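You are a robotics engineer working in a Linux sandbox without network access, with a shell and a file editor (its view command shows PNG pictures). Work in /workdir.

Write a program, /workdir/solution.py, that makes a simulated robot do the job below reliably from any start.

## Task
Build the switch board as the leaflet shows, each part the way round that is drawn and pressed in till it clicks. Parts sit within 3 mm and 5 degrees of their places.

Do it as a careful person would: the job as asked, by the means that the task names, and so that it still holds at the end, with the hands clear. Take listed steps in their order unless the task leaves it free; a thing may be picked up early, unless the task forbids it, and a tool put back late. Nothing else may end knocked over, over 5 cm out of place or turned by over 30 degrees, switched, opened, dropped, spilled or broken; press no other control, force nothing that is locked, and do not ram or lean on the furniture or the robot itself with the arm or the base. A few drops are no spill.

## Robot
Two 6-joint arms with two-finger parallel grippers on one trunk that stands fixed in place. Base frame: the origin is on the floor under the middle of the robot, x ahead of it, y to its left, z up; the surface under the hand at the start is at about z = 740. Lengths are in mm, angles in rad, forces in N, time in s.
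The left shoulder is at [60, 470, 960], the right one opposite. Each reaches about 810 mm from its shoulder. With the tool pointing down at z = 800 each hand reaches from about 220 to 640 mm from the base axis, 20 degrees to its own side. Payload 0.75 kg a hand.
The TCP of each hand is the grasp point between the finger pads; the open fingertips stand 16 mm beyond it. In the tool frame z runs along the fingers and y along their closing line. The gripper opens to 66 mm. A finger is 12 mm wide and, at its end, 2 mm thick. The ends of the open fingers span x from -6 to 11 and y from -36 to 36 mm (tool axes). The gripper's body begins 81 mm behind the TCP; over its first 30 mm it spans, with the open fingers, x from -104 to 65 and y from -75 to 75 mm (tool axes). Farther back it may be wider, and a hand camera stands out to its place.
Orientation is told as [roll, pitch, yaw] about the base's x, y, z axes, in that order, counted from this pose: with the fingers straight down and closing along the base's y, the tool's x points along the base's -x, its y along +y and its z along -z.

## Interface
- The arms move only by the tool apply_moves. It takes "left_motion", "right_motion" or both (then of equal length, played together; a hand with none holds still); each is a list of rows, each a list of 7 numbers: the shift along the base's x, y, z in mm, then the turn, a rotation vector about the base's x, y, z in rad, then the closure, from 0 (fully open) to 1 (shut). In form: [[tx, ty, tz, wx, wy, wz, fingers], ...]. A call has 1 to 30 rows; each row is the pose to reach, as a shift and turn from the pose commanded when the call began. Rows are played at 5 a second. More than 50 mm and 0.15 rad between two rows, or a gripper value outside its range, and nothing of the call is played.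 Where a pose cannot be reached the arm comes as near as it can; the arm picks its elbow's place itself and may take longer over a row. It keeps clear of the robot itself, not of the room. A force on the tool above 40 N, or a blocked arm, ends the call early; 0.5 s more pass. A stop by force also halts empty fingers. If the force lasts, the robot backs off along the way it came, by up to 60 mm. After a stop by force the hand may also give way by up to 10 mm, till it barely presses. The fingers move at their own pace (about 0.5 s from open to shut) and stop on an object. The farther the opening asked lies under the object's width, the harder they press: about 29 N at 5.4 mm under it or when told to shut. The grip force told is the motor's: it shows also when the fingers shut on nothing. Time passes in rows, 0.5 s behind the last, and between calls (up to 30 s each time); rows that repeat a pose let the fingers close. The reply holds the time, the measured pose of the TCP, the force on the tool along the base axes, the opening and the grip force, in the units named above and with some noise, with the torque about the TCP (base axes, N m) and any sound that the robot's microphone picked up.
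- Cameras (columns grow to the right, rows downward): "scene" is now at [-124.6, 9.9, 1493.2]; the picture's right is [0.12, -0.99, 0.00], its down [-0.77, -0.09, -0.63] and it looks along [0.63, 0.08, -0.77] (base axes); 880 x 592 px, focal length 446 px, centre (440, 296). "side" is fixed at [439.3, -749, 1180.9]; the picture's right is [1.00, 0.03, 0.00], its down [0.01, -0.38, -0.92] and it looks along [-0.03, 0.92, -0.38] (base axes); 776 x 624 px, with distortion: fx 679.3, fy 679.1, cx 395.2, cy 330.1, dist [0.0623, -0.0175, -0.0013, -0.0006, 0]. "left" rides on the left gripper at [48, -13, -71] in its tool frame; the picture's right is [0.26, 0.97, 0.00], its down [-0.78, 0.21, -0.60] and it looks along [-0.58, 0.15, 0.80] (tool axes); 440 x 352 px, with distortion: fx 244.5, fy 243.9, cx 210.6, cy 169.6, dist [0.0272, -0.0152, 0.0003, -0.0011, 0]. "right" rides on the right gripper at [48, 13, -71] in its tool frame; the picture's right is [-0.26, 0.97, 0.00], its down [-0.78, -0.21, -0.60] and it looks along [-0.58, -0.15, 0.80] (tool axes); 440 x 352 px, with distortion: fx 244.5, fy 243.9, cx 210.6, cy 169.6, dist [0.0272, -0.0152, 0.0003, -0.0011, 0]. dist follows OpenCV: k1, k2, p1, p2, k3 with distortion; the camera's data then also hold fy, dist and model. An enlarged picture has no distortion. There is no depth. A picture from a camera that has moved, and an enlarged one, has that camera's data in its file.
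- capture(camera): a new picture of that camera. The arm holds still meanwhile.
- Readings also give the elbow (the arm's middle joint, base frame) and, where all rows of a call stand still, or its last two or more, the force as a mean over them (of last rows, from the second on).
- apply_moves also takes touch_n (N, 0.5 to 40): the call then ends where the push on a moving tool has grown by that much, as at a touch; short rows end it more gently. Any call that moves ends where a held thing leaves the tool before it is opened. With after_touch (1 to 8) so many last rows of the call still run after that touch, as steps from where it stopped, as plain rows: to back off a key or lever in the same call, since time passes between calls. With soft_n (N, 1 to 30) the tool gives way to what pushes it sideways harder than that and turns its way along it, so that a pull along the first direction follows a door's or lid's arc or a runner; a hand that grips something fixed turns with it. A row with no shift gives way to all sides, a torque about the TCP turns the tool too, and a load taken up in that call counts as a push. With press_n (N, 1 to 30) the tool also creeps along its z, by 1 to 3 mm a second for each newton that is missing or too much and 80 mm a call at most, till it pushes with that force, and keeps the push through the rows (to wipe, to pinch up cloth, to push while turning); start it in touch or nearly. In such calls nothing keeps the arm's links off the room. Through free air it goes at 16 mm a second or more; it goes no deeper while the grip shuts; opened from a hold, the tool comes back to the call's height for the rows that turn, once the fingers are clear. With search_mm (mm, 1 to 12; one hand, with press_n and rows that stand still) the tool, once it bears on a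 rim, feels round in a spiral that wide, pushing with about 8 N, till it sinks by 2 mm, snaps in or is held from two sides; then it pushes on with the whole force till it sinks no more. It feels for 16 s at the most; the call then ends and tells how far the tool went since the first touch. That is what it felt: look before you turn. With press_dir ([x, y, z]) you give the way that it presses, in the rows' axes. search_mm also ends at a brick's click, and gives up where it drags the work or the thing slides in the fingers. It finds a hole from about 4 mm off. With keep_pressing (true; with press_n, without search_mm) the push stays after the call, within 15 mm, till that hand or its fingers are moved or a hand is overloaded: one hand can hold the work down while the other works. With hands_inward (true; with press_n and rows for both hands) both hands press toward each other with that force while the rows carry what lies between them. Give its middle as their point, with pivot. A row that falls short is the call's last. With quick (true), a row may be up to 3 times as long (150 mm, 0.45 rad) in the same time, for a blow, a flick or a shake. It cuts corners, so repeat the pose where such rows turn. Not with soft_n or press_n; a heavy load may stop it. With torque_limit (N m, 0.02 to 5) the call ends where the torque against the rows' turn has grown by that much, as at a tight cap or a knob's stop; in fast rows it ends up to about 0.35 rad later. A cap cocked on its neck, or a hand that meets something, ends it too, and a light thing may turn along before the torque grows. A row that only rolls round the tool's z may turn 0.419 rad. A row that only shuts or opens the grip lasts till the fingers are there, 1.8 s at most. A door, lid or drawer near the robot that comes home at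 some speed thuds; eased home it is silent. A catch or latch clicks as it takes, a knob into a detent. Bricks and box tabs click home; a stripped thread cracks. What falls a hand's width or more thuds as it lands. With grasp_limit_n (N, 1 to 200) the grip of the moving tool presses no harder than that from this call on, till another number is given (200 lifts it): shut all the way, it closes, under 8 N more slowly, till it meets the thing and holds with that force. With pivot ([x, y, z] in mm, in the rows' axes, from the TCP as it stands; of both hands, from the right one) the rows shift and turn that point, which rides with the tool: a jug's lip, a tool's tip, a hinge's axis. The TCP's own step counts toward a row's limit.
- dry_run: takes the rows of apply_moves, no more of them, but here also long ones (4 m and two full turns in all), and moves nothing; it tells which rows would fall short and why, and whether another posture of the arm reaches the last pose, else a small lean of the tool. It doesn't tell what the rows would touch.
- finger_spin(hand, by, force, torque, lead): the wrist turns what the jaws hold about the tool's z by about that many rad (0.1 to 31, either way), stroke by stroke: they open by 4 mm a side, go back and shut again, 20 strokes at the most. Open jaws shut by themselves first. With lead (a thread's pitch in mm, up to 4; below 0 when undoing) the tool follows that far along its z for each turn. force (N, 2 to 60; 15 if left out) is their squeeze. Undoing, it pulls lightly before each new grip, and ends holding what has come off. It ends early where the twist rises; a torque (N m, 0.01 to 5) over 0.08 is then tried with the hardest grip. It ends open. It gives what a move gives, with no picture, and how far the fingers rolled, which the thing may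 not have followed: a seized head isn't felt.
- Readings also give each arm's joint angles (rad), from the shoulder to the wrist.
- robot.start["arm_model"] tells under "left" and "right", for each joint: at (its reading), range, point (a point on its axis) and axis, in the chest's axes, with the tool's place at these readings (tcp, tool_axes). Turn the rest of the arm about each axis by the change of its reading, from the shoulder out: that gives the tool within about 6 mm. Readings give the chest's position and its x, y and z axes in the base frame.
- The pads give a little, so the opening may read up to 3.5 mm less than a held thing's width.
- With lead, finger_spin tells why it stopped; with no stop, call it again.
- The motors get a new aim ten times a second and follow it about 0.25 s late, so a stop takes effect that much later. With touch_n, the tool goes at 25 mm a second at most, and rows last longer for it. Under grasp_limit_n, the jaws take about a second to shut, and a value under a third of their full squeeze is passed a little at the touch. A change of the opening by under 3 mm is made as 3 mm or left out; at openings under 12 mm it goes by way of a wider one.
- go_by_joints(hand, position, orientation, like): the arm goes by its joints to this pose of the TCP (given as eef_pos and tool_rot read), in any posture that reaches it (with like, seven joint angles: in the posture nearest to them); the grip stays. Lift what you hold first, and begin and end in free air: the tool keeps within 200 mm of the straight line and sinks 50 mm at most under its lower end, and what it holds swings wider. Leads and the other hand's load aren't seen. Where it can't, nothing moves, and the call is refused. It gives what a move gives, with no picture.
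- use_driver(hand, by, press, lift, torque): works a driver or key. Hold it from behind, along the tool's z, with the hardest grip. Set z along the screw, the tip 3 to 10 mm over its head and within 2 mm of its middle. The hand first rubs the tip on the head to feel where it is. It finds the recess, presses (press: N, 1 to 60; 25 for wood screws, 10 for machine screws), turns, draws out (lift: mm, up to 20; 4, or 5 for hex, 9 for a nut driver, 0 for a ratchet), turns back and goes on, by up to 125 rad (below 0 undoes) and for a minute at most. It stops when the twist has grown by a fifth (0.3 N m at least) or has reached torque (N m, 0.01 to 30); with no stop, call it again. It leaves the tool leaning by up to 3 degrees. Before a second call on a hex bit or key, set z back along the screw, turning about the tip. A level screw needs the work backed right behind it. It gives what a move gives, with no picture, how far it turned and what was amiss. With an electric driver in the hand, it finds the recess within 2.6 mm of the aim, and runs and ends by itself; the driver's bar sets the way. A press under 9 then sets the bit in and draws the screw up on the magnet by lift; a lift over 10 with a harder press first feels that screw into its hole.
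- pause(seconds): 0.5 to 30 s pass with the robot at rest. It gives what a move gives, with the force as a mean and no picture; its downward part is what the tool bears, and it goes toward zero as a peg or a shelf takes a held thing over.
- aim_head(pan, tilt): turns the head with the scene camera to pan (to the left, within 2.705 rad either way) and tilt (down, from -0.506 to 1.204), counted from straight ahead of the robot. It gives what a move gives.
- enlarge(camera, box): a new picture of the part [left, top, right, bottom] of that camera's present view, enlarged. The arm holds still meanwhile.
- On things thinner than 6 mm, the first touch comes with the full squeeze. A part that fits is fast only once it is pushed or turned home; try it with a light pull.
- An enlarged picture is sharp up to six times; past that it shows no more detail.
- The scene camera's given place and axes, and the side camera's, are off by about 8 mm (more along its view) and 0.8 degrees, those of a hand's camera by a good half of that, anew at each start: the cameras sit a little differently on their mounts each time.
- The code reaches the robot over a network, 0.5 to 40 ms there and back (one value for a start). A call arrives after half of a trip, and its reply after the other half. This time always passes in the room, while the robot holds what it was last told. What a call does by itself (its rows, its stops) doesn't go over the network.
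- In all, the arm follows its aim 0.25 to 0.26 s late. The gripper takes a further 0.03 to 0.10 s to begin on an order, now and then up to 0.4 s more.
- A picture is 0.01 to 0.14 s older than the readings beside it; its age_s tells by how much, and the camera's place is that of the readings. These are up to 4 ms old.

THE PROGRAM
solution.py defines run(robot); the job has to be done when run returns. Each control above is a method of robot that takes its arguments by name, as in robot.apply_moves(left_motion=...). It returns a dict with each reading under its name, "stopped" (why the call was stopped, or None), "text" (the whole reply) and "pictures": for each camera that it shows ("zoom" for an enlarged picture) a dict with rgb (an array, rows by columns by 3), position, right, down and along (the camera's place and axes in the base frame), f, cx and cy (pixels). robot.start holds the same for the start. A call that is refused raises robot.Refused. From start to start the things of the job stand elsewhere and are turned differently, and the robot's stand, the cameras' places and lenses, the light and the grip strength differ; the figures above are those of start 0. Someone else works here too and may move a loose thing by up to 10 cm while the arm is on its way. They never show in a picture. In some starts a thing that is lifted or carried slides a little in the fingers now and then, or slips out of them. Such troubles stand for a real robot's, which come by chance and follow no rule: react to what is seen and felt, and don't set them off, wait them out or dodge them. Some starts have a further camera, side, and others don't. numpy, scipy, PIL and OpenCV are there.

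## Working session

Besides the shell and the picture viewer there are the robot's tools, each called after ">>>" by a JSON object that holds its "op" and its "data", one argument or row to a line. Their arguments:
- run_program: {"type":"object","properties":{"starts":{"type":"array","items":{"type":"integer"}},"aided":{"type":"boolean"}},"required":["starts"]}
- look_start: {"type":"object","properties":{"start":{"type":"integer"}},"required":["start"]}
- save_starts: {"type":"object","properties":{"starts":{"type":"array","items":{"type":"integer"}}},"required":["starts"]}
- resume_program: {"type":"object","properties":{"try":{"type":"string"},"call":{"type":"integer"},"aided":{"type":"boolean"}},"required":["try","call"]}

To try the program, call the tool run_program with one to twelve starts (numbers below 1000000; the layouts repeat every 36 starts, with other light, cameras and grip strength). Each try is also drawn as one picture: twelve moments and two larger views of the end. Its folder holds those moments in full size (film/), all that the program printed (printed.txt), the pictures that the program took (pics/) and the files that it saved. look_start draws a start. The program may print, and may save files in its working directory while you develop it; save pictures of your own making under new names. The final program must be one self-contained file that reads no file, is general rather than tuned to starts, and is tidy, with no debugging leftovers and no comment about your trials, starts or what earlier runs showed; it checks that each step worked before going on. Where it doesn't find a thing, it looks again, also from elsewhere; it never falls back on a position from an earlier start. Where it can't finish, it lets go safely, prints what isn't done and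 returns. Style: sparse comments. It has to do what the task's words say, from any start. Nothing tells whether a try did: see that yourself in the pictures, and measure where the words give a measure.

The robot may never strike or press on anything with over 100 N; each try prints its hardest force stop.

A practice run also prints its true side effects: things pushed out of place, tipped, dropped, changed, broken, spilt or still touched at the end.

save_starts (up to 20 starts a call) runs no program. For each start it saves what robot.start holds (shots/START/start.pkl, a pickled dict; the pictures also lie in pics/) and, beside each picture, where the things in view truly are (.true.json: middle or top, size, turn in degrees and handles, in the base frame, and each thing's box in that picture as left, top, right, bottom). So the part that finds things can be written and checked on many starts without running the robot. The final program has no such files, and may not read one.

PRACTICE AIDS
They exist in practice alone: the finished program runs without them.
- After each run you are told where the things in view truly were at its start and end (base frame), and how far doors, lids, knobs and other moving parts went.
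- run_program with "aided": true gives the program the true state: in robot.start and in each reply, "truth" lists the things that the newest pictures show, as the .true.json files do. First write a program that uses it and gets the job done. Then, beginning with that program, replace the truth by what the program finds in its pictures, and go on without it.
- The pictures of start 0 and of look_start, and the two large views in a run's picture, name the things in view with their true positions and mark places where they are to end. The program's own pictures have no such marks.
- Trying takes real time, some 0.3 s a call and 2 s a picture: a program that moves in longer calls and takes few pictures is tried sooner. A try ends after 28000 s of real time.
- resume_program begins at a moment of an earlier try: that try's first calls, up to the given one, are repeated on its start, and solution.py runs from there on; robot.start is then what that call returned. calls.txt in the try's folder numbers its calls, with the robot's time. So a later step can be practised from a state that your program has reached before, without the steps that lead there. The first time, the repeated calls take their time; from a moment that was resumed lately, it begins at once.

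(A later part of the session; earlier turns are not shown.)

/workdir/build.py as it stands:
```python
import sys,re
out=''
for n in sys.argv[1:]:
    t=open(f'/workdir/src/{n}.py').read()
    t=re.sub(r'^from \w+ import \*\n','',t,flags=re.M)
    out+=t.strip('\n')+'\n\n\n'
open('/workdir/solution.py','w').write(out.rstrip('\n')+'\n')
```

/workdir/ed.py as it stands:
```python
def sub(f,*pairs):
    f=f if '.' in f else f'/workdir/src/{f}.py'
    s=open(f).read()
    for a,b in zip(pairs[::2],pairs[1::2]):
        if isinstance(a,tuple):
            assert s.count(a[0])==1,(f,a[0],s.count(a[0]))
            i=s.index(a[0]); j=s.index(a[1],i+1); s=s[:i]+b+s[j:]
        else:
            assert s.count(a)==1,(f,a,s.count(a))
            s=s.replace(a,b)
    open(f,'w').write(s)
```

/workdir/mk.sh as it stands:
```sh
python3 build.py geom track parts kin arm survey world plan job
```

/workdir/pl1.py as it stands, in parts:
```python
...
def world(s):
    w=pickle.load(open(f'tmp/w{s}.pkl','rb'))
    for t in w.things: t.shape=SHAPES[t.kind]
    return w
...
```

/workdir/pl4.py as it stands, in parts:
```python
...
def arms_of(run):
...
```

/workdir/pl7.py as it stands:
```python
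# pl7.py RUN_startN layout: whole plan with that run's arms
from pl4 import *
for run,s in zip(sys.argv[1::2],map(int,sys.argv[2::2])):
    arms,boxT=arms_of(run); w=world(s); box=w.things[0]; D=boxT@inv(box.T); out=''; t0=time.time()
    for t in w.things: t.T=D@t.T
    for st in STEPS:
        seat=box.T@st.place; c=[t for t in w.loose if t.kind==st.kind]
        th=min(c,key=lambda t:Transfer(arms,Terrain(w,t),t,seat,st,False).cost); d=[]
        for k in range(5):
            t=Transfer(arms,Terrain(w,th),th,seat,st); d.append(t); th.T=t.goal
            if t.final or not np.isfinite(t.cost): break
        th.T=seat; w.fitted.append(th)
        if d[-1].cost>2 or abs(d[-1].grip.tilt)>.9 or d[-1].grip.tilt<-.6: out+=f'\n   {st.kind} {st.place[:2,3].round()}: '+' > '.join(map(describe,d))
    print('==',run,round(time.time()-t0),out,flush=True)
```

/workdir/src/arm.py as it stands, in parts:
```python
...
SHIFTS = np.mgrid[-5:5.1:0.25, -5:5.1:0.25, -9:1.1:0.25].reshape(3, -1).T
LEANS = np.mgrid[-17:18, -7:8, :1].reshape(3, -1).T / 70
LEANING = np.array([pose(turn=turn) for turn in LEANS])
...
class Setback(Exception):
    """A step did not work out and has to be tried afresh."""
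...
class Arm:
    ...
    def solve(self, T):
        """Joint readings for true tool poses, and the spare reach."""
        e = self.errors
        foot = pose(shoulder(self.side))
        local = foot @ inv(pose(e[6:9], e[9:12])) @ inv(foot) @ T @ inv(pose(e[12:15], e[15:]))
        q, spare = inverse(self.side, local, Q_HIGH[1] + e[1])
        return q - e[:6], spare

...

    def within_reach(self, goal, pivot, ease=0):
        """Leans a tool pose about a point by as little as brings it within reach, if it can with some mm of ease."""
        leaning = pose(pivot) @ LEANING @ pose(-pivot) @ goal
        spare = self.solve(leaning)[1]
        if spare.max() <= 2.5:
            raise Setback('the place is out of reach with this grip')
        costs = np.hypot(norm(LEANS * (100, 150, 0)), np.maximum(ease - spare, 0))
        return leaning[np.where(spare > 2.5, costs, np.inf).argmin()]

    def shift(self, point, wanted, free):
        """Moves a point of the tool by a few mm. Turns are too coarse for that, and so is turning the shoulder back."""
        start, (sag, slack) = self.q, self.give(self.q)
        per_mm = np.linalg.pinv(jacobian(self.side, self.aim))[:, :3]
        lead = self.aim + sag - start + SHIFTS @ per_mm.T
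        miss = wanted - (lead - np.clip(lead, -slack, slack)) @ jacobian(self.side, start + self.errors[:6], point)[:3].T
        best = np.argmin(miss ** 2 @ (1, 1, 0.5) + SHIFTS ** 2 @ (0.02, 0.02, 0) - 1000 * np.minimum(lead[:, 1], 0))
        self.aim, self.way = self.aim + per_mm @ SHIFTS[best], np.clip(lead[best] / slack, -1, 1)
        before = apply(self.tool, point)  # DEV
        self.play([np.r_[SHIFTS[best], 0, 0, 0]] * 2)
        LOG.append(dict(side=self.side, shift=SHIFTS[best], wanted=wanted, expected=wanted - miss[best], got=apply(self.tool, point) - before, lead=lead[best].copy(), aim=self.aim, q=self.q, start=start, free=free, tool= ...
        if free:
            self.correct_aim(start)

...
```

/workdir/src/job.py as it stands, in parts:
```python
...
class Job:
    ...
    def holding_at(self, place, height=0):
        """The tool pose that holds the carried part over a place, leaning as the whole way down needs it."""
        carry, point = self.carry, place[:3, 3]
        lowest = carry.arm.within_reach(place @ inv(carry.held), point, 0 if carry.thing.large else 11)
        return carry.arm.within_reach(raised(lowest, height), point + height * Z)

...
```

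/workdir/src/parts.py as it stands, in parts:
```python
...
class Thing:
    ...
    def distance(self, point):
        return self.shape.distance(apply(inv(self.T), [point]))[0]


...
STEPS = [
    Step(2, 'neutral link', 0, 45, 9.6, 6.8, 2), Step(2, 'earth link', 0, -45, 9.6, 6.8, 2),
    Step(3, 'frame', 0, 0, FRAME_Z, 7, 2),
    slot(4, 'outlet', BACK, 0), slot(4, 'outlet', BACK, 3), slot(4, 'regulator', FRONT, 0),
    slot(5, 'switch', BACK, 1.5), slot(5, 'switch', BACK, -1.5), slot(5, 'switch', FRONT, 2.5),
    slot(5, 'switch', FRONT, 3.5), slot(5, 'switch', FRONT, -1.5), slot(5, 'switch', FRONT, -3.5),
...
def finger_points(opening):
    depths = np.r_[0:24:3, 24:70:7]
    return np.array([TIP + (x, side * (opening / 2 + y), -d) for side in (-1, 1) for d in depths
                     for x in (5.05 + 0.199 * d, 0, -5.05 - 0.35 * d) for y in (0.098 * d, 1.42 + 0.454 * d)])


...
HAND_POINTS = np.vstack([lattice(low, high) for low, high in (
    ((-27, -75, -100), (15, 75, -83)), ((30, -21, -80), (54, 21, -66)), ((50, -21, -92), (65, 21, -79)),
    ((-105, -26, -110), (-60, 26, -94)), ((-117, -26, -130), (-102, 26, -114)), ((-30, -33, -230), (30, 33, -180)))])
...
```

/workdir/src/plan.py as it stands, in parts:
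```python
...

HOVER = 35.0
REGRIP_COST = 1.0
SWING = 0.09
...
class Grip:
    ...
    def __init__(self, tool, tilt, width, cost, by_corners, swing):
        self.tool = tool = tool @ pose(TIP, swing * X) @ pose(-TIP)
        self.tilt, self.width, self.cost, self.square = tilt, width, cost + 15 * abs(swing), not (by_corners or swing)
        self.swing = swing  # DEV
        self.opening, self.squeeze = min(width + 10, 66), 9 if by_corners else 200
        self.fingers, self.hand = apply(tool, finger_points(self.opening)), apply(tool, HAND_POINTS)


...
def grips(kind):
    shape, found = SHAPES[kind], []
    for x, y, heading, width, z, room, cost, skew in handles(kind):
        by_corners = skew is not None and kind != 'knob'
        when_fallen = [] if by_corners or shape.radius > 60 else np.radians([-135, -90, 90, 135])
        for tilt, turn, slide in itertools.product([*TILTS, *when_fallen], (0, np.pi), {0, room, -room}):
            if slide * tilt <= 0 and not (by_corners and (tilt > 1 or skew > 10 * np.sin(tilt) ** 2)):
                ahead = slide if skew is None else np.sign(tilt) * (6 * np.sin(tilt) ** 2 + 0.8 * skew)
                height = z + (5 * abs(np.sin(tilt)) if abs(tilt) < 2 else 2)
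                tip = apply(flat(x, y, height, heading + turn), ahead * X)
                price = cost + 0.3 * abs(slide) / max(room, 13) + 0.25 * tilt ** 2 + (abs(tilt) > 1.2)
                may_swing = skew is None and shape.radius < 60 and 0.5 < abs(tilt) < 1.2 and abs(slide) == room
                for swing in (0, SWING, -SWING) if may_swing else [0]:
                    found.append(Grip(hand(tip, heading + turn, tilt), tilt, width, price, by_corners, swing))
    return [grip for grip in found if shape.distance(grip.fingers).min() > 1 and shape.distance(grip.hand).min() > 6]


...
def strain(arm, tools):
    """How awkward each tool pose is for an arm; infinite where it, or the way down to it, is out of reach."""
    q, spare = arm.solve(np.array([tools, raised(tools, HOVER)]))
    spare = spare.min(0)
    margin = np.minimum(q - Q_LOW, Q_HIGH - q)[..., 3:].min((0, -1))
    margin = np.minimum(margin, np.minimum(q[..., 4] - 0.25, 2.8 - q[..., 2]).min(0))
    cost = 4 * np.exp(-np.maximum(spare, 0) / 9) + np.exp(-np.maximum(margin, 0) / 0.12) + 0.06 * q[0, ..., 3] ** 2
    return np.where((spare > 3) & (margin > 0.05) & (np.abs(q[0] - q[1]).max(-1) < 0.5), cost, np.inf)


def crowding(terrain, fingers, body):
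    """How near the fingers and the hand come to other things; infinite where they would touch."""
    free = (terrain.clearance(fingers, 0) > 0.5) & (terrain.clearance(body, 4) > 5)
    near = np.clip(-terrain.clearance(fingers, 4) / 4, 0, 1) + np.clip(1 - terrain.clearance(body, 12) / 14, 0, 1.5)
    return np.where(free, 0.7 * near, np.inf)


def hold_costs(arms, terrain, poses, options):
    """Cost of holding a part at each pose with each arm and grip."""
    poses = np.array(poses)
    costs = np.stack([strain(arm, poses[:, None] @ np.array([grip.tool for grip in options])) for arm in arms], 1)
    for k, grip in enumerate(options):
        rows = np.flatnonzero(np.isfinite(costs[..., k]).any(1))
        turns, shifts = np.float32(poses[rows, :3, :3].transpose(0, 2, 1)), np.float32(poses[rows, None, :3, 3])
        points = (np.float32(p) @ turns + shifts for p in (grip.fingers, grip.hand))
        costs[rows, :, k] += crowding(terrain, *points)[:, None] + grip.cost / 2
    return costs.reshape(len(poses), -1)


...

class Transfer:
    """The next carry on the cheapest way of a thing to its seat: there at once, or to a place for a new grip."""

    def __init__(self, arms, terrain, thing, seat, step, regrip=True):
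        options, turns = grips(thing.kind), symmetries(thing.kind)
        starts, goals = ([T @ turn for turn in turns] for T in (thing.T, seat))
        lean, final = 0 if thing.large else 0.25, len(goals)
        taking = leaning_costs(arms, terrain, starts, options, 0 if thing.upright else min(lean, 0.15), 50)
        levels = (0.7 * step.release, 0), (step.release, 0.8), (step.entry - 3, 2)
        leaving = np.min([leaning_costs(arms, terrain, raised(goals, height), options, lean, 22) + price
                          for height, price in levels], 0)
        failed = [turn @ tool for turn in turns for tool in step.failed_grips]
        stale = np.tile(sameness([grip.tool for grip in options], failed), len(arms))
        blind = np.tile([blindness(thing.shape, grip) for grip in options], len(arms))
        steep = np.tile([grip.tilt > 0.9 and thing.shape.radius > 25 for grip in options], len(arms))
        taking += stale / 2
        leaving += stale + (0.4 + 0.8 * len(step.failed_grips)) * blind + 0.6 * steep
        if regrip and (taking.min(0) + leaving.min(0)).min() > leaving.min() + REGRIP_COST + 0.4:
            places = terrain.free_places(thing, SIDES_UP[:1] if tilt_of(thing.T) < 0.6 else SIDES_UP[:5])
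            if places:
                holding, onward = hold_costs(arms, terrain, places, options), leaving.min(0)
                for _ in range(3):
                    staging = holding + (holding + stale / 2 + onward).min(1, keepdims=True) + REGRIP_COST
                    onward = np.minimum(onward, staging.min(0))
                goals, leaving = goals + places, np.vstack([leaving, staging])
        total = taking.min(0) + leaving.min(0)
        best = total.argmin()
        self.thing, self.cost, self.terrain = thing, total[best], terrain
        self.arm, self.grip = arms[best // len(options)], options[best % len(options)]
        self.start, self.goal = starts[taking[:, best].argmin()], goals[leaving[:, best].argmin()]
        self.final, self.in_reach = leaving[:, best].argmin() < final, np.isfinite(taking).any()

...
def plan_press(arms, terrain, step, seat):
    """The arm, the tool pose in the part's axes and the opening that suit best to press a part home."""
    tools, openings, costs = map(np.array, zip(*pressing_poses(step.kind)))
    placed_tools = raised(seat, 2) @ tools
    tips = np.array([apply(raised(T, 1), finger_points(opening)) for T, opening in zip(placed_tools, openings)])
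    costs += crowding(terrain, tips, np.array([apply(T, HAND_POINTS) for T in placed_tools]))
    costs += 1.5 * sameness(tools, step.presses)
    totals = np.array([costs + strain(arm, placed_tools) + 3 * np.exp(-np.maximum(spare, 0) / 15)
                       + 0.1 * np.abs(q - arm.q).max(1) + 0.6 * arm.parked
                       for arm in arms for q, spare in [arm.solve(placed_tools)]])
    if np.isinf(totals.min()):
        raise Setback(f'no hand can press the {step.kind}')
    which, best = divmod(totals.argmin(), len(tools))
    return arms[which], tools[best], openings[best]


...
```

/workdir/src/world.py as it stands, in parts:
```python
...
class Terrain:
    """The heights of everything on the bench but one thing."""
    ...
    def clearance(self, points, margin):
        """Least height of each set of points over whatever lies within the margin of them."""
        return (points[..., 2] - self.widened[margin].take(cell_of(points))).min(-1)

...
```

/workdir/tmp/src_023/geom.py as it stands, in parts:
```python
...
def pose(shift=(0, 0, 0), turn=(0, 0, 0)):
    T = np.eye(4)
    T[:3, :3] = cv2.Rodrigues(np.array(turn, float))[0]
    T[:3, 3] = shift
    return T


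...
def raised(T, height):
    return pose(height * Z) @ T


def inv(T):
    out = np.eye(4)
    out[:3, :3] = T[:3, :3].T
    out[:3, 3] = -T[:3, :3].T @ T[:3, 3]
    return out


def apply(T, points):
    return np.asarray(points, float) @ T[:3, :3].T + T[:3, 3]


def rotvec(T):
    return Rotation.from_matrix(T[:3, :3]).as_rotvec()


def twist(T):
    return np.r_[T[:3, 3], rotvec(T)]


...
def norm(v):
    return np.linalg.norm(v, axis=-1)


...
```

```bash
cd /workdir && export OMP_NUM_THREADS=1 OPENBLAS_NUM_THREADS=1; cp -r src tmp/src_023b; cat > e1.py <<'E'
from ed import sub
sub('geom','''def rotvec(T):''','''def apply_each(poses, points):
    poses = np.float32(poses)
    return np.float32(points) @ poses[:, :3, :3].transpose(0, 2, 1) + poses[:, None, :3, 3]


def rotvec(T):''')
sub('arm',('    def within_reach(self','    def shift(self'),
'''    def lean(self, goal, pivot, ease):
        """Leans a tool pose about a point by as little as brings it within reach, if it can with some mm of ease.

        Gives the pose and the angle, which is infinite where no lean will do."""
        leaning = pose(pivot) @ LEANING @ pose(-pivot) @ goal
        spare = self.solve(leaning)[1]
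        best = np.where(spare > 2.5, np.hypot(norm(LEANS * (100, 150, 0)), np.maximum(ease - spare, 0)), np.inf).argmin()
        return leaning[best], norm(LEANS[best]) if spare[best] > 2.5 else np.inf

    def within_reach(self, goal, pivot, ease=0):
        tool, angle = self.lean(goal, pivot, ease)
        if np.isinf(angle):
            raise Setback('the place is out of reach with this grip')
        return tool

''',
'LEANS = np.mgrid[-17:18, -7:8, :1]','LEANS = np.mgrid[-19:20, -7:8, :1]')
sub('plan',
'''HOVER = 35.0
''','''HOVER, EASE = 35.0, 11.0
''',
'''        self.fingers, self.hand = apply(tool, finger_points(self.opening)), apply(tool, HAND_POINTS)
''','''        self.fingers = finger_points(self.opening)

    def fits(self, shape):
        return all(shape.distance(apply(self.tool, points)).min() > room for points, room in ((self.fingers, 1), (HAND_POINTS, 6)))
''',
'self.tool = tool = tool @','self.tool = tool @',
'''if shape.distance(grip.fingers).min() > 1 and shape.distance(grip.hand).min() > 6]''','if grip.fits(shape)]',
'(spare > 3) & (margin','(spare > 2) & (margin',
('def hold_costs(','class Transfer'),
'''def hold_costs(arms, terrain, poses, options, lean=0, ease=0):
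    """Cost of holding a part at each pose with each arm and grip. To reach it, the hand may lean up to an angle."""
    poses, columns = np.array(poses), []
    for arm in arms:
        tools = poses[:, None] @ np.array([grip.tool for grip in options])
        spare, share = arm.solve(tools)[1], np.zeros(tools.shape[:2])
        for i, k in np.argwhere((spare > -160 * lean) & (spare < ease)):
            tools[i, k], angle = arm.lean(tools[i, k], poses[i, :3, 3], ease)
            share[i, k] = angle / lean
        costs = strain(arm, tools) + np.where(share <= 1, 3.5 * (share + share ** 2), np.inf)
        for grip, column, held in zip(options, costs.T, tools.swapaxes(0, 1)):
            rows = np.isfinite(column)
            column[rows] += crowding(terrain, *(apply_each(held[rows], points) for points in (grip.fingers, HAND_POINTS)))
            columns.append(column + grip.cost / 2)
    return np.transpose(columns)


''',
('        lean, final = 0 if thing.large','        failed = '),
'''        lean, ease, final = 0.23 * (not thing.large), EASE * (not thing.large), len(goals)
        taking = hold_costs(arms, terrain, starts, options, 0 if thing.upright else 0.65 * lean)
        levels = (0.7 * step.release, 0), (step.release, 0.8), (step.entry - 3, 2)
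        leaving = np.min([hold_costs(arms, terrain, raised(goals, height), options, lean, ease) + price
                          for height, price in levels], 0)
''',
'np.array([apply(T, HAND_POINTS) for T in placed_tools])','apply_each(placed_tools, HAND_POINTS)')
sub('job','0 if carry.thing.large else 11','0 if carry.thing.large else EASE')
E
python3 e1.py && sh mk.sh && (python3 pl7.py 023_start66 30 023_start86 14 023_start96 24 > tmp/a.txt &  python3 pl7.py 023_start85 13 023_start82 10 > tmp/b.txt; wait); cat tmp/a.txt tmp/b.txt
```

```text
== 023_start66 55 
   earth link [  0. -45.]: l 5.3 w50 t-30 s59,145 stage > l 4.1 w50 t-40~ s105,8
   frame [0. 0.]: l 1.9 w11 t-44 s124,11
   switch [ 45. -34.]: l 3.2 w22 t55 s129,5
   fuse base [ 45. -56.]: l 6.9 w22 t-48~ s57,-3
   neon [ 45. -79.]: l 11.3 w22 t-48~ s318,-19
   fuse carrier [ 45. -56.]: l 5.9 w14 t55~ s177,1
   cover [0. 0.]: r 2.2 w19 t-48 s88,24
== 023_start86 54 
   earth link [  0. -45.]: l 3.0 w50 t40~ s235,17
   switch [ 45. -34.]: l 1.7 w22 t-48 s152,11
   fuse base [ 45. -56.]: l 5.6 w22 t-48~ s153,8
   neon [ 45. -79.]: l 7.8 w22 t-15 s163,138 stage > l 6.7 w22 t55~ s67,-3
   fuse carrier [ 45. -56.]: l 3.2 w14 t55~ s170,12
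   cover [0. 0.]: r 2.1 w19 t-48 s91,24
== 023_start96 35 
   earth link [  0. -45.]: l 2.1 w50 t-30~ s131,31
   fuse base [ 45. -56.]: l 2.1 w22 t48 s188,24
   neon [ 45. -79.]: l 2.7 w22 t15 s80,215 stage > l 1.7 w22 t-48 s123,11
   aerial outlet [-45. -56.]: l 0.5 w44 t-40 s139,39
   cover [0. 0.]: r 3.5 w19 t30 s59,54 stage > l 1.9 w15 t-40 s57,38
== 023_start85 55 
   neutral link [ 0. 45.]: r 4.9 w14 t-15 s220,50 stage > l 3.8 w50 t40~ s33,16
   earth link [  0. -45.]: l 9.6 w52 t-44 s184,-5
   outlet [45.  0.]: l 3.9 w44 t-48~ s251,10
   switch [ 45. -34.]: r 8.7 w22 t-48~ s128,-18
   fuse base [ 45. -56.]: r 5.7 w22 t55~ s45,3
   neon [ 45. -79.]: l 3.7 w22 t0 s123,66 stage > r 2.7 w22 t-48~ s53,15
   fuse carrier [ 45. -56.]: l 6.1 w14 t15 s246,72 stage > r 5.1 w14 t55~ s66,1
   cover [0. 0.]: r 1.9 w19 t-40 s102,47
== 023_start82 55 
   neutral link [ 0. 45.]: r 4.9 w50 t-15 s105,61 stage > l 3.8 w50 t40~ s92,15
   earth link [  0. -45.]: l 11.3 w52 t-40 s21,-12
   frame [0. 0.]: l 2.2 w11 t0 s77,56 stage > l 1.2 w18 t-40 s118,44
   outlet [45.  0.]: l 5.0 w44 t30 s25,92 stage > l 3.2 w44 t-48~ s78,10
   switch [ 45. -34.]: r 7.7 w22 t55~ s62,-10
   fuse base [ 45. -56.]: r 5.3 w22 t55~ s191,7
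   neon [ 45. -79.]: l 3.5 w22 t0 s168,71 stage > r 2.5 w22 t-48~ s54,18
   fuse carrier [ 45. -56.]: l 5.3 w14 t0 s206,75 stage > r 4.3 w14 t55~ s48,5
   cover [0. 0.]: r 1.6 w19 t-48 s93,29
```

```bash
cd /workdir && export OMP_NUM_THREADS=1 OPENBLAS_NUM_THREADS=1; cat > pl8.py <<'E'
from pl4 import *
for run,s,n in zip(sys.argv[1::3],map(int,sys.argv[2::3]),map(int,sys.argv[3::3])):
    arms,boxT=arms_of(run); w=world(s); box=w.things[0]; box.T=boxT
    for st in STEPS[:n]:
        th=w.spare(st.kind)[0]; th.T=box.T@st.place; w.fitted.append(th)
    st=STEPS[n]; th=w.spare(st.kind)[0]; ter=Terrain(w,th); seat=box.T@st.place; out=set()
    for a in arms:
      for g in grips(st.kind):
        T=raised(seat,st.release); sp=float(a.solve(T@g.tool)[1])
        if sp<-30: continue
        tool,ang=a.lean(T@g.tool,T[:3,3],11)
        if ang<.25: out.add((round(ang,2).item(),f"{a.side[0]} w{g.width:.0f} t{np.degrees(g.tilt):.0f}{'~'*bool(g.swing)} s{sp:.0f}>{a.solve(tool)[1]:.0f} {twist(tool@inv(T@g.tool))[3:5].round(2)} f{ter.clearance(apply(tool,g.fingers),0):.1f} h{ter.clearance(apply(tool,HAND_POINTS),4):.1f}"))
    print(run,st.kind); [print('  ',o[1]) for o in sorted(out)[:11]]
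E
python3 pl8.py 023_start66 30 13 023_start85 13 7
```

```text
023_start66 neon
   l w22 t62~ s-7>3 [-0.11  0.  ] f1.6 h-1.5
   l w22 t-55~ s-10>3 [-0.11 -0.03] f1.0 h23.7
   l w22 t55~ s-11>3 [-0.13 -0.01] f1.0 h4.2
   l w22 t-48~ s-16>3 [-0.14 -0.04] f0.1 h30.2
   l w22 t48~ s-18>3 [-0.16 -0.04] f-0.2 h11.2
   l w22 t-44~ s-22>3 [-0.17 -0.06] f-0.8 h32.0
   r w22 t55~ s-16>3 [ 0.17 -0.04] f6.9 h5.7
   r w22 t-55~ s-17>3 [ 0.19 -0.04] f7.1 h34.6
   r w22 t62~ s-13>3 [0.19 0.  ] f7.7 h-1.0
   l w22 t-40~ s-28>3 [-0.2  -0.07] f-1.7 h33.6
   r w22 t48~ s-24>3 [ 0.2  -0.06] f7.1 h15.1
023_start85 switch
   l w22 t62~ s-1>4 [-0.06  0.  ] f2.8 h0.1
   l w22 t-55~ s-5>3 [-0.07 -0.01] f2.1 h33.1
   l w22 t55~ s-5>3 [-0.07 -0.01] f2.1 h9.4
   l w50 t-55 s-6>3 [-0.03 -0.07] f4.7 h-15.8
   r w50 t-55 s-7>3 [ 0.03 -0.09] f4.1 h21.0
   r w50 t55 s-8>3 [ 0.06 -0.09] f5.8 h26.4
   l w22 t48~ s-13>3 [-0.1  -0.04] f1.0 h16.6
   l w50 t55 s-8>3 [-0.07 -0.09] f6.0 h3.7
   r w22 t62~ s-7>3 [0.11 0.  ] f6.8 h4.8
   l w22 t-48~ s-12>3 [-0.11 -0.03] f0.9 h40.3
   r w22 t-55~ s-9>3 [ 0.11 -0.01] f6.6 h38.7
```

```bash
cd /workdir && export OMP_NUM_THREADS=1 OPENBLAS_NUM_THREADS=1; cat > e1.py <<'E'
from ed import sub
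sub('plan','((0, 4), (0.14, 7), (0.27, 9))','((0, 4), (0.14, 11))','3.5 * (share + share ** 2)','3 * share + 9 * share ** 2')
E
python3 e1.py && sh mk.sh && (python3 fake.py 3 1 > tmp/a.txt 2>&1 &  python3 pl7.py 023_start85 13 023_start82 10 023_start66 30 > tmp/b.txt; wait); tail -n 3 tmp/a.txt | cut -c1-200; grep -c SETBACK tmp/a.txt; grep 'link\|switch\|neon\|==' tmp/b.txt
```

```text
MB 288 cpu 176 t 1197.1
not done: [] 0
1197.1000000000895
0
== 023_start85 60 
   neutral link [ 0. 45.]: r 4.9 w14 t-15 s220,50 stage > l 3.8 w50 t40~ s33,16
   earth link [  0. -45.]: l 10.0 w52 t-44 s184,-5
   switch [ 45. -34.]: r 9.4 w22 t0 s194,91 stage > l 8.4 w22 t55~ s62,-8
   neon [ 45. -79.]: l 3.7 w22 t0 s123,66 stage > r 2.7 w22 t-48~ s53,15
== 023_start82 55 
   neutral link [ 0. 45.]: r 4.9 w50 t-15 s105,61 stage > l 3.8 w50 t40~ s92,15
   earth link [  0. -45.]: l 12.5 w52 t-40 s21,-12
   switch [ 45. -34.]: r 8.5 w22 t55~ s62,-10
   neon [ 45. -79.]: l 3.5 w22 t0 s168,71 stage > r 2.5 w22 t-48~ s54,18
== 023_start66 51 
   earth link [  0. -45.]: l 5.3 w50 t-30 s59,145 stage > l 4.1 w50 t-40~ s105,8
   switch [ 45. -34.]: l 3.2 w22 t55 s129,5
   neon [ 45. -79.]: l 12.8 w22 t0 s156,183 stage > l 11.8 w22 t55~ s88,-14
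```

```bash
cd /workdir && cp -r src tmp/src_024
```

```text
(no output)
```

>>> {"op": "run_program", "data": {
  "starts": [102,81,51,52,53,54,55,56]
}}

```text
start 102: the program ran to its end; ended at 2188 s after 1415 calls; force stops 0; side effects: none; picture: runs/024_start102/film.png
truly, at the start (base frame, mm): neutral link middle [453.0, 88.0, 751.0], turned -109.0 degrees; earth link middle [652.0, 262.0, 751.0], turned -94.0 degrees; grid frame middle [687.0, 423.0, 758.0], turned 14.0 degrees; three-pin outlet middle [430.0, 249.0, 754.0], turned -62.0 degrees; three-pin outlet middle [408.0, -111.0, 754.0], turned 142.0 degrees; fan regulator middle [488.0, 450.0, 759.0], turned 151.0 degrees; light switch middle [492.0, 268.0, 756.0], turned 178.0 degrees; light switch middle [491.0, -51.0, 756.0], turned 43.0 degrees; light switch middle [388.0, 376.0, 756.0], turned -10.0 degrees; light switch middle [571.0, -50.0, 756.0], turned -1.0 degrees; light switch middle [489.0, -304.0, 756.0], turned 31.0 degrees; light switch middle [416.0, -298.0, 756.0], turned 85.0 degrees; fuse base middle [478.0, 0.0, 754.0], turned -87.0 degrees; neon indicator middle [484.0, 533.0, 754.0], turned 98.0 degrees; bell push middle [489.0, -140.0, 756.0], turned 92.0 degrees; aerial outlet middle [383.0, 2.0, 757.0], turned -150.0 degrees
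truly, at the end (base frame, mm): neutral link middle [604.0, 136.0, 761.0], turned -90.0 degrees; earth link middle [604.0, 46.0, 761.0], turned -90.0 degrees; grid frame middle [604.0, 91.0, 797.0], turned -90.0 degrees; three-pin outlet middle [649.0, 91.0, 793.0], turned -90.0 degrees; three-pin outlet middle [649.0, 158.0, 793.0], turned -90.0 degrees; fan regulator middle [559.0, 91.0, 798.0], turned -90.0 degrees; light switch middle [649.0, 57.0, 795.0], turned -90.0 degrees; light switch middle [559.0, 147.0, 795.0], turned 90.0 degrees; light switch middle [649.0, 124.0, 795.0], turned -90.0 degrees; light switch middle [559.0, 12.0, 795.0], turned -90.0 degrees; light switch middle [559.0, 169.0, 795.0], turned 90.0 degrees; light switch middle [559.0, 57.0, 795.0], turned 90.0 degrees; fuse base middle [649.0, 34.0, 793.0], turned -90.0 degrees; neon indicator middle [649.0, 12.0, 793.0], turned -90.0 degrees; bell push middle [559.0, 124.0, 795.0], turned -90.0 degrees; aerial outlet middle [559.0, 34.0, 795.0], turned -90.0 degrees
                                                                                                                                                                                                                                                                                                                                                                                                                                                                                                                                                                                                                                                                                                                                                                                                                                                                                                                                                                                                                                                                                                                                                                                                                                                                                                                                                                                        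                                                                                                                                                                                                                                                                                                                                                                                                                                                                                                                                                                                                                                                                                                                                                                                                                                                                                                                                                                                                                                                                                                                                                                    
MB 376 cpu 240 t 2187.9
not done: [] 0

start 81: the program ran to its end; ended at 1544 s after 1036 calls; force stops 0; side effects: none; picture: runs/024_start81/film.png
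truly, at the start (base frame, mm): neutral link middle [391.0, -112.0, 751.0], turned 15.0 degrees; earth link middle [419.0, 448.0, 751.0], turned 83.0 degrees; grid frame middle [530.0, 425.0, 758.0], turned -90.0 degrees; three-pin outlet middle [327.0, 420.0, 754.0], turned 108.0 degrees; three-pin outlet middle [319.0, -235.0, 754.0], turned -36.0 degrees; fan regulator middle [308.0, 315.0, 759.0], turned 120.0 degrees; light switch middle [363.0, 502.0, 756.0], turned 162.0 degrees; light switch middle [282.0, 97.0, 756.0], turned -11.0 degrees; light switch middle [581.0, 286.0, 756.0], turned -96.0 degrees; light switch middle [309.0, -40.0, 756.0], turned -111.0 degrees; light switch middle [295.0, -168.0, 756.0], turned -107.0 degrees; light switch middle [352.0, 48.0, 756.0], turned 75.0 degrees; fuse base middle [501.0, 278.0, 754.0], turned -132.0 degrees; neon indicator middle [390.0, 294.0, 754.0], turned 88.0 degrees; bell push middle [396.0, -161.0, 756.0], turned -105.0 degrees; aerial outlet middle [392.0, -48.0, 757.0], turned 144.0 degrees
truly, at the end (base frame, mm): neutral link middle [505.0, 185.0, 761.0], turned 90.0 degrees; earth link middle [505.0, 95.0, 761.0], turned -90.0 degrees; grid frame middle [505.0, 140.0, 797.0], turned -90.0 degrees; three-pin outlet middle [550.0, 141.0, 793.0], turned -90.0 degrees; three-pin outlet middle [550.0, 208.0, 793.0], turned -90.0 degrees; fan regulator middle [460.0, 140.0, 798.0], turned -90.0 degrees; light switch middle [551.0, 107.0, 795.0], turned -90.0 degrees; light switch middle [460.0, 219.0, 795.0], turned -89.0 degrees; light switch middle [460.0, 196.0, 795.0], turned -90.0 degrees; light switch middle [550.0, 174.0, 795.0], turned -90.0 degrees; light switch middle [461.0, 61.0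, 795.0], turned 91.0 degrees; light switch middle [461.0, 106.0, 795.0], turned 90.0 degrees; fuse base middle [551.0, 84.0, 793.0], turned -90.0 degrees; neon indicator middle [551.0, 62.0, 793.0], turned -90.0 degrees; bell push middle [460.0, 174.0, 795.0], turned 91.0 degrees; aerial outlet middle [461.0, 84.0, 795.0], turned 91.0 degrees
                                                                                                                                                                                                                                                                                                                                                                                                                                                                                                                                                                                                                                                                                                                                                                                                                                                                                                                                                                                                                                                                                                                                                                                                                                                                                                                                                                                                                                                                                                                                                                                                                                                                                                                                                                                                                                                                                                                                                                                                                                                                                                                                      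                                                                                                                                                                                                                                                                                                                                                                                                                      
MB 384 cpu 172 t 1543.6
not done: [] 0

start 51: the program ran to its end; ended at 1456 s after 1008 calls; force stops 0; side effects: none; picture: runs/024_start51/film.png
truly, at the start (base frame, mm): neutral link middle [308.0, -2.0, 751.0], turned 30.0 degrees; earth link middle [299.0, 346.0, 751.0], turned 39.0 degrees; grid frame middle [530.0, 475.0, 758.0], turned -90.0 degrees; three-pin outlet middle [374.0, 339.0, 754.0], turned -13.0 degrees; three-pin outlet middle [299.0, 246.0, 754.0], turned 132.0 degrees; fan regulator middle [363.0, 516.0, 759.0], turned -174.0 degrees; light switch middle [301.0, 522.0, 756.0], turned 25.0 degrees; light switch middle [387.0, 1.0, 756.0], turned 172.0 degrees; light switch middle [458.0, 334.0, 756.0], turned 143.0 degrees; light switch middle [319.0, -137.0, 756.0], turned 28.0 degrees; light switch middle [273.0, 70.0, 756.0], turned 168.0 degrees; light switch middle [390.0, -71.0, 756.0], turned -50.0 degrees; fuse base middle [308.0, 130.0, 754.0], turned -80.0 degrees; neon indicator middle [359.0, 619.0, 754.0], turned 75.0 degrees; bell push middle [386.0, 138.0, 756.0], turned 35.0 degrees; aerial outlet middle [377.0, 220.0, 757.0], turned -30.0 degrees
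truly, at the end (base frame, mm): neutral link middle [505.0, 235.0, 761.0], turned 90.0 degrees; earth link middle [505.0, 145.0, 761.0], turned 90.0 degrees; grid frame middle [505.0, 190.0, 797.0], turned -90.0 degrees; three-pin outlet middle [550.0, 190.0, 793.0], turned -90.0 degrees; three-pin outlet middle [550.0, 257.0, 793.0], turned -90.0 degrees; fan regulator middle [460.0, 190.0, 798.0], turned -89.0 degrees; light switch middle [460.0, 156.0, 795.0], turned -90.0 degrees; light switch middle [550.0, 156.0, 795.0], turned -90.0 degrees; light switch middle [550.0, 224.0, 795.0], turned -90.0 degrees; light switch middle [460.0, 111.0, 795.0], turned 90.0 degrees; light switch middle [460.0, 246.0, 795.0], turned 90.0 degrees; light switch middle [460.0, 268.0, 795.0], turned 90.0 degrees; fuse base middle [550.0, 134.0, 793.0], turned 90.0 degrees; neon indicator middle [550.0, 111.0, 793.0], turned -90.0 degrees; bell push middle [460.0, 223.0, 795.0], turned 90.0 degrees; aerial outlet middle [460.0, 133.0, 795.0], turned 91.0 degrees
                                                                                                                                                                                                                                                                                                                                                                                                                                                                                                                                                                                                                                                                                                                                                                                                                                                                                                                                                                                                                                                                                                                                                                                                                                                                                                                                                                                   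                                                                                                                                                                                                                                                                                                                                                                                                                                                                                                                                                                                                                                                                                                                                                                                                                                                                                                                                                                                                                                                                                                                                                                         
MB 405 cpu 157 t 1456.4
not done: [] 0

start 52: the program ran to its end; ended at 1543 s after 1080 calls; force stops 0; side effects: none; picture: runs/024_start52/film.png
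truly, at the start (base frame, mm): neutral link middle [385.0, -92.0, 751.0], turned -48.0 degrees; earth link middle [496.0, 231.0, 751.0], turned -50.0 degrees; grid frame middle [530.0, 375.0, 758.0], turned -90.0 degrees; three-pin outlet middle [307.0, 131.0, 754.0], turned 59.0 degrees; three-pin outlet middle [344.0, -14.0, 754.0], turned -16.0 degrees; fan regulator middle [397.0, 435.0, 759.0], turned -84.0 degrees; light switch middle [395.0, 330.0, 756.0], turned -104.0 degrees; light switch middle [287.0, 58.0, 756.0], turned -53.0 degrees; light switch middle [319.0, 246.0, 756.0], turned 78.0 degrees; light switch middle [286.0, 293.0, 756.0], turned 82.0 degrees; light switch middle [441.0, -50.0, 756.0], turned -166.0 degrees; light switch middle [323.0, -311.0, 756.0], turned -157.0 degrees; fuse base middle [398.0, 262.0, 754.0], turned 35.0 degrees; neon indicator middle [290.0, 463.0, 754.0], turned 60.0 degrees; bell push middle [362.0, -200.0, 756.0], turned 13.0 degrees; aerial outlet middle [562.0, 231.0, 757.0], turned -121.0 degrees
truly, at the end (base frame, mm): neutral link middle [504.0, 135.0, 761.0], turned -90.0 degrees; earth link middle [504.0, 45.0, 761.0], turned -90.0 degrees; grid frame middle [504.0, 90.0, 797.0], turned -90.0 degrees; three-pin outlet middle [549.0, 90.0, 793.0], turned -90.0 degrees; three-pin outlet middle [549.0, 158.0, 793.0], turned -90.0 degrees; fan regulator middle [459.0, 90.0, 798.0], turned 90.0 degrees; light switch middle [459.0, 146.0, 795.0], turned -90.0 degrees; light switch middle [549.0, 124.0, 795.0], turned 90.0 degrees; light switch middle [550.0, 56.0, 795.0], turned -90.0 degrees; light switch middle [459.0, 168.0, 795.0], turned -90.0 degrees; light switch middle [460.0, 11.0, 795.0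], turned 90.0 degrees; light switch middle [460.0, 56.0, 795.0], turned 90.0 degrees; fuse base middle [550.0, 34.0, 793.0], turned 90.0 degrees; neon indicator middle [550.0, 11.0, 793.0], turned -90.0 degrees; bell push middle [459.0, 123.0, 795.0], turned -89.0 degrees; aerial outlet middle [460.0, 33.0, 795.0], turned -90.0 degrees
                                                                                                                                                                                                                                                                                                                                                                                                                                                                                                                                                                                                                                                                                                                                                                                                                                                                                                                                                                                                                                                                                                                                                                                                                                                                                                                                                                                                                                                                                                                                                                                                                                                                                                                                                                                                                                                                                                                                                                                                                                                                                                                                             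                                                                                                                                                                                                                                                                                                                                                                                                               
MB 419 cpu 160 t 1542.7
not done: [] 0

start 53: the program ran to its end; ended at 1648 s after 1177 calls; force stops 0; side effects: none; picture: runs/024_start53/film.png
truly, at the start (base frame, mm): neutral link middle [403.0, -86.0, 751.0], turned -80.0 degrees; earth link middle [345.0, -77.0, 751.0], turned 161.0 degrees; grid frame middle [528.0, 355.0, 758.0], turned -88.0 degrees; three-pin outlet middle [310.0, 199.0, 754.0], turned -90.0 degrees; three-pin outlet middle [314.0, -290.0, 754.0], turned 174.0 degrees; fan regulator middle [334.0, 416.0, 759.0], turned -1.0 degrees; light switch middle [405.0, 478.0, 756.0], turned 2.0 degrees; light switch middle [276.0, 257.0, 756.0], turned -5.0 degrees; light switch middle [379.0, 208.0, 756.0], turned -70.0 degrees; light switch middle [292.0, -200.0, 756.0], turned 46.0 degrees; light switch middle [313.0, 89.0, 756.0], turned 140.0 degrees; light switch middle [299.0, -126.0, 756.0], turned -108.0 degrees; fuse base middle [305.0, -8.0, 754.0], turned -102.0 degrees; neon indicator middle [370.0, 318.0, 754.0], turned -74.0 degrees; bell push middle [380.0, -203.0, 756.0], turned -140.0 degrees; aerial outlet middle [301.0, 148.0, 757.0], turned 99.0 degrees
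truly, at the end (base frame, mm): neutral link middle [505.0, 136.0, 761.0], turned -90.0 degrees; earth link middle [505.0, 46.0, 761.0], turned 90.0 degrees; grid frame middle [505.0, 91.0, 797.0], turned -90.0 degrees; three-pin outlet middle [550.0, 91.0, 793.0], turned -90.0 degrees; three-pin outlet middle [550.0, 158.0, 793.0], turned -90.0 degrees; fan regulator middle [460.0, 91.0, 798.0], turned -90.0 degrees; light switch middle [550.0, 57.0, 795.0], turned -89.0 degrees; light switch middle [460.0, 169.0, 795.0], turned -90.0 degrees; light switch middle [460.0, 147.0, 795.0], turned 90.0 degrees; light switch middle [460.0, 12.0, 795.0], turned -90.0 degrees; light switch middle [550.0, 124.0, 795.0], turned 90.0 degrees; light switch middle [460.0, 57.0, 795.0], turned -90.0 degrees; fuse base middle [550.0, 34.0, 793.0], turned -90.0 degrees; neon indicator middle [550.0, 12.0, 793.0], turned 90.0 degrees; bell push middle [460.0, 124.0, 795.0], turned -90.0 degrees; aerial outlet middle [460.0, 34.0, 795.0], turned -90.0 degrees
                                                                                                                                                                                                                                                                                                                                                                                                                                                                                                                                                                                                                                                                                                                                                                                                                                                                                                                                                                                                                                                                                                                                                                                                                                                                                                                                                                                         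                                                                                                                                                                                                                                                                                                                                                                                                                                                                                                                                                                                                                                                                                                                                                                                                                                                                                                                                                                                                                                                                                                                                                                   
MB 373 cpu 172 t 1648.3
not done: [] 0

start 54: the program ran to its end; ended at 1668 s after 1123 calls; force stops 0; side effects: none; picture: runs/024_start54/film.png
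truly, at the start (base frame, mm): neutral link middle [323.0, 61.0, 751.0], turned 131.0 degrees; earth link middle [661.0, 303.0, 751.0], turned -27.0 degrees; grid frame middle [613.0, 441.0, 758.0], turned -92.0 degrees; three-pin outlet middle [400.0, 87.0, 754.0], turned -120.0 degrees; three-pin outlet middle [366.0, -48.0, 754.0], turned 87.0 degrees; fan regulator middle [499.0, 296.0, 759.0], turned 180.0 degrees; light switch middle [424.0, 190.0, 756.0], turned 161.0 degrees; light switch middle [330.0, 124.0, 756.0], turned -77.0 degrees; light switch middle [372.0, 462.0, 756.0], turned -35.0 degrees; light switch middle [538.0, -8.0, 756.0], turned 80.0 degrees; light switch middle [445.0, -251.0, 756.0], turned -162.0 degrees; light switch middle [373.0, -179.0, 756.0], turned -119.0 degrees; fuse base middle [363.0, 204.0, 754.0], turned -149.0 degrees; neon indicator middle [419.0, 351.0, 754.0], turned -174.0 degrees; bell push middle [436.0, -24.0, 756.0], turned 73.0 degrees; aerial outlet middle [412.0, 269.0, 757.0], turned -124.0 degrees
truly, at the end (base frame, mm): neutral link middle [555.0, 185.0, 761.0], turned 90.0 degrees; earth link middle [555.0, 95.0, 761.0], turned -89.0 degrees; grid frame middle [555.0, 140.0, 797.0], turned -90.0 degrees; three-pin outlet middle [600.0, 140.0, 793.0], turned -90.0 degrees; three-pin outlet middle [600.0, 208.0, 793.0], turned -90.0 degrees; fan regulator middle [510.0, 140.0, 798.0], turned 90.0 degrees; light switch middle [600.0, 174.0, 795.0], turned 90.0 degrees; light switch middle [600.0, 107.0, 795.0], turned 90.0 degrees; light switch middle [510.0, 196.0, 795.0], turned 90.0 degrees; light switch middle [510.0, 219.0, 795.0], turned -90.0 degrees; light switch middle [510.0, 61.0, 795.0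], turned 90.0 degrees; light switch middle [510.0, 106.0, 795.0], turned -90.0 degrees; fuse base middle [600.0, 84.0, 793.0], turned 89.0 degrees; neon indicator middle [600.0, 62.0, 793.0], turned 90.0 degrees; bell push middle [510.0, 174.0, 795.0], turned 90.0 degrees; aerial outlet middle [510.0, 84.0, 795.0], turned -90.0 degrees
                                                                                                                                                                                                                                                                                                                                                                                                                                                                                                                                                                                                                                                                                                                                                                                                                                                                                                                                                                                                                                                                                                                                                                                                                                                                                                                                                                                                                                                                                                                                                                                                                                                                                                                                                                                                                                                                                                                                                                                                                                                                                                                                             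                                                                                                                                                                                                                                                                                                                                                                                                               
MB 366 cpu 180 t 1667.5
not done: [] 0

start 55: the program ran to its end; ended at 3627 s after 2150 calls; force stops 0; side effects: none; picture: runs/024_start55/film.png
truly, at the start (base frame, mm): neutral link middle [504.0, -15.0, 751.0], turned -175.0 degrees; earth link middle [357.0, 229.0, 751.0], turned -108.0 degrees; grid frame middle [540.0, 470.0, 758.0], turned 8.0 degrees; three-pin outlet middle [337.0, 567.0, 754.0], turned 41.0 degrees; three-pin outlet middle [285.0, 98.0, 754.0], turned 96.0 degrees; fan regulator middle [306.0, 348.0, 759.0], turned -163.0 degrees; light switch middle [345.0, 505.0, 756.0], turned 100.0 degrees; light switch middle [297.0, -121.0, 756.0], turned 94.0 degrees; light switch middle [452.0, 326.0, 756.0], turned 129.0 degrees; light switch middle [293.0, -27.0, 756.0], turned 107.0 degrees; light switch middle [332.0, 159.0, 756.0], turned -67.0 degrees; light switch middle [336.0, -238.0, 756.0], turned -156.0 degrees; fuse base middle [357.0, 71.0, 754.0], turned -94.0 degrees; neon indicator middle [418.0, 277.0, 754.0], turned -91.0 degrees; bell push middle [371.0, -122.0, 756.0], turned 160.0 degrees; aerial outlet middle [351.0, 6.0, 757.0], turned 0.0 degrees
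truly, at the end (base frame, mm): neutral link middle [506.0, 184.0, 761.0], turned 89.0 degrees; earth link middle [506.0, 94.0, 761.0], turned 90.0 degrees; grid frame middle [506.0, 139.0, 797.0], turned -90.0 degrees; three-pin outlet middle [550.0, 207.0, 793.0], turned -90.0 degrees; three-pin outlet middle [551.0, 140.0, 793.0], turned -90.0 degrees; fan regulator middle [460.0, 139.0, 798.0], turned 90.0 degrees; light switch middle [460.0, 218.0, 795.0], turned 91.0 degrees; light switch middle [461.0, 105.0, 795.0], turned 90.0 degrees; light switch middle [550.0, 173.0, 795.0], turned -90.0 degrees; light switch middle [551.0, 106.0, 795.0], turned 90.0 degrees; light switch middle [460.0, 195.0, 795.0], turned 90.0 degrees; light switch middle [461.0, 60.0, 795.0], turned 90.0 degrees; fuse base middle [551.0, 83.0, 793.0], turned -90.0 degrees; neon indicator middle [551.0, 61.0, 793.0], turned -90.0 degrees; bell push middle [460.0, 173.0, 795.0], turned 91.0 degrees; aerial outlet middle [461.0, 83.0, 795.0], turned -90.0 degrees
                                                                                                                                                                                                                                                                                                                                                                                                                                                                                                                                                                                                                                                                                                                                                                                                                                                                                                                                                                                                                                                                                                                                                                                                                                                                                                                                                                                         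                                                                                                                                                                                                                                                                                                                                                                                                                                                                                                                                                                                                                                                                                                                                                                                                                                                                                                                                                                                                                                                                                                                                                   
MB 420 cpu 1214 t 3627.4
not done: ['knob', 'cover'] 0

start 56: the program ran to its end; ended at 2408 s after 1624 calls; force stops 0; side effects: none; picture: runs/024_start56/film.png
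truly, at the start (base frame, mm): neutral link middle [338.0, -116.0, 751.0], turned 143.0 degrees; earth link middle [415.0, 156.0, 751.0], turned -120.0 degrees; grid frame middle [572.0, 317.0, 758.0], turned 72.0 degrees; three-pin outlet middle [360.0, 231.0, 754.0], turned -128.0 degrees; three-pin outlet middle [354.0, -186.0, 754.0], turned 21.0 degrees; fan regulator middle [396.0, 322.0, 759.0], turned -107.0 degrees; light switch middle [443.0, 80.0, 756.0], turned -11.0 degrees; light switch middle [429.0, -91.0, 756.0], turned 121.0 degrees; light switch middle [409.0, 459.0, 756.0], turned 4.0 degrees; light switch middle [348.0, 53.0, 756.0], turned 151.0 degrees; light switch middle [454.0, -243.0, 756.0], turned -9.0 degrees; light switch middle [412.0, -335.0, 756.0], turned 146.0 degrees; fuse base middle [431.0, -174.0, 754.0], turned 135.0 degrees; neon indicator middle [341.0, -54.0, 754.0], turned -175.0 degrees; bell push middle [332.0, -298.0, 756.0], turned 14.0 degrees; aerial outlet middle [420.0, -10.0, 757.0], turned 18.0 degrees
truly, at the end (base frame, mm): neutral link middle [555.0, 35.0, 761.0], turned 90.0 degrees; earth link middle [555.0, -55.0, 761.0], turned -90.0 degrees; grid frame middle [555.0, -10.0, 797.0], turned -90.0 degrees; three-pin outlet middle [600.0, 57.0, 793.0], turned -90.0 degrees; three-pin outlet middle [600.0, -10.0, 793.0], turned -90.0 degrees; fan regulator middle [510.0, -10.0, 798.0], turned 90.0 degrees; light switch middle [510.0, 69.0, 795.0], turned -90.0 degrees; light switch middle [510.0, -89.0, 795.0], turned 90.0 degrees; light switch middle [600.0, 24.0, 795.0], turned -90.0 degrees; light switch middle [510.0, 46.0, 795.0], turned -90.0 degrees; light switch middle [600.0, -44.0, 795.0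], turned -90.0 degrees; light switch middle [510.0, -44.0, 795.0], turned 90.0 degrees; fuse base middle [600.0, -66.0, 793.0], turned 90.0 degrees; neon indicator middle [600.0, -89.0, 793.0], turned 90.0 degrees; bell push middle [510.0, 24.0, 795.0], turned -91.0 degrees; aerial outlet middle [510.0, -66.0, 795.0], turned 90.0 degrees
                                                                                                                                                                                                                                                                                                                                                                                                                                                                                                                                                                                                                                                                                                                                                                                                                                                                                                                                                                                                                                                                                                                                                                                                                                                                                                                                                                                                                                                                                                                                                                                                                                                                                                                                                                                                                                                                                                                                                                                                                                                                                                                                           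                                                                                                                                                                                                                                                                                                                                                                                                                 
MB 383 cpu 216 t 2408.1
not done: [] 0
```

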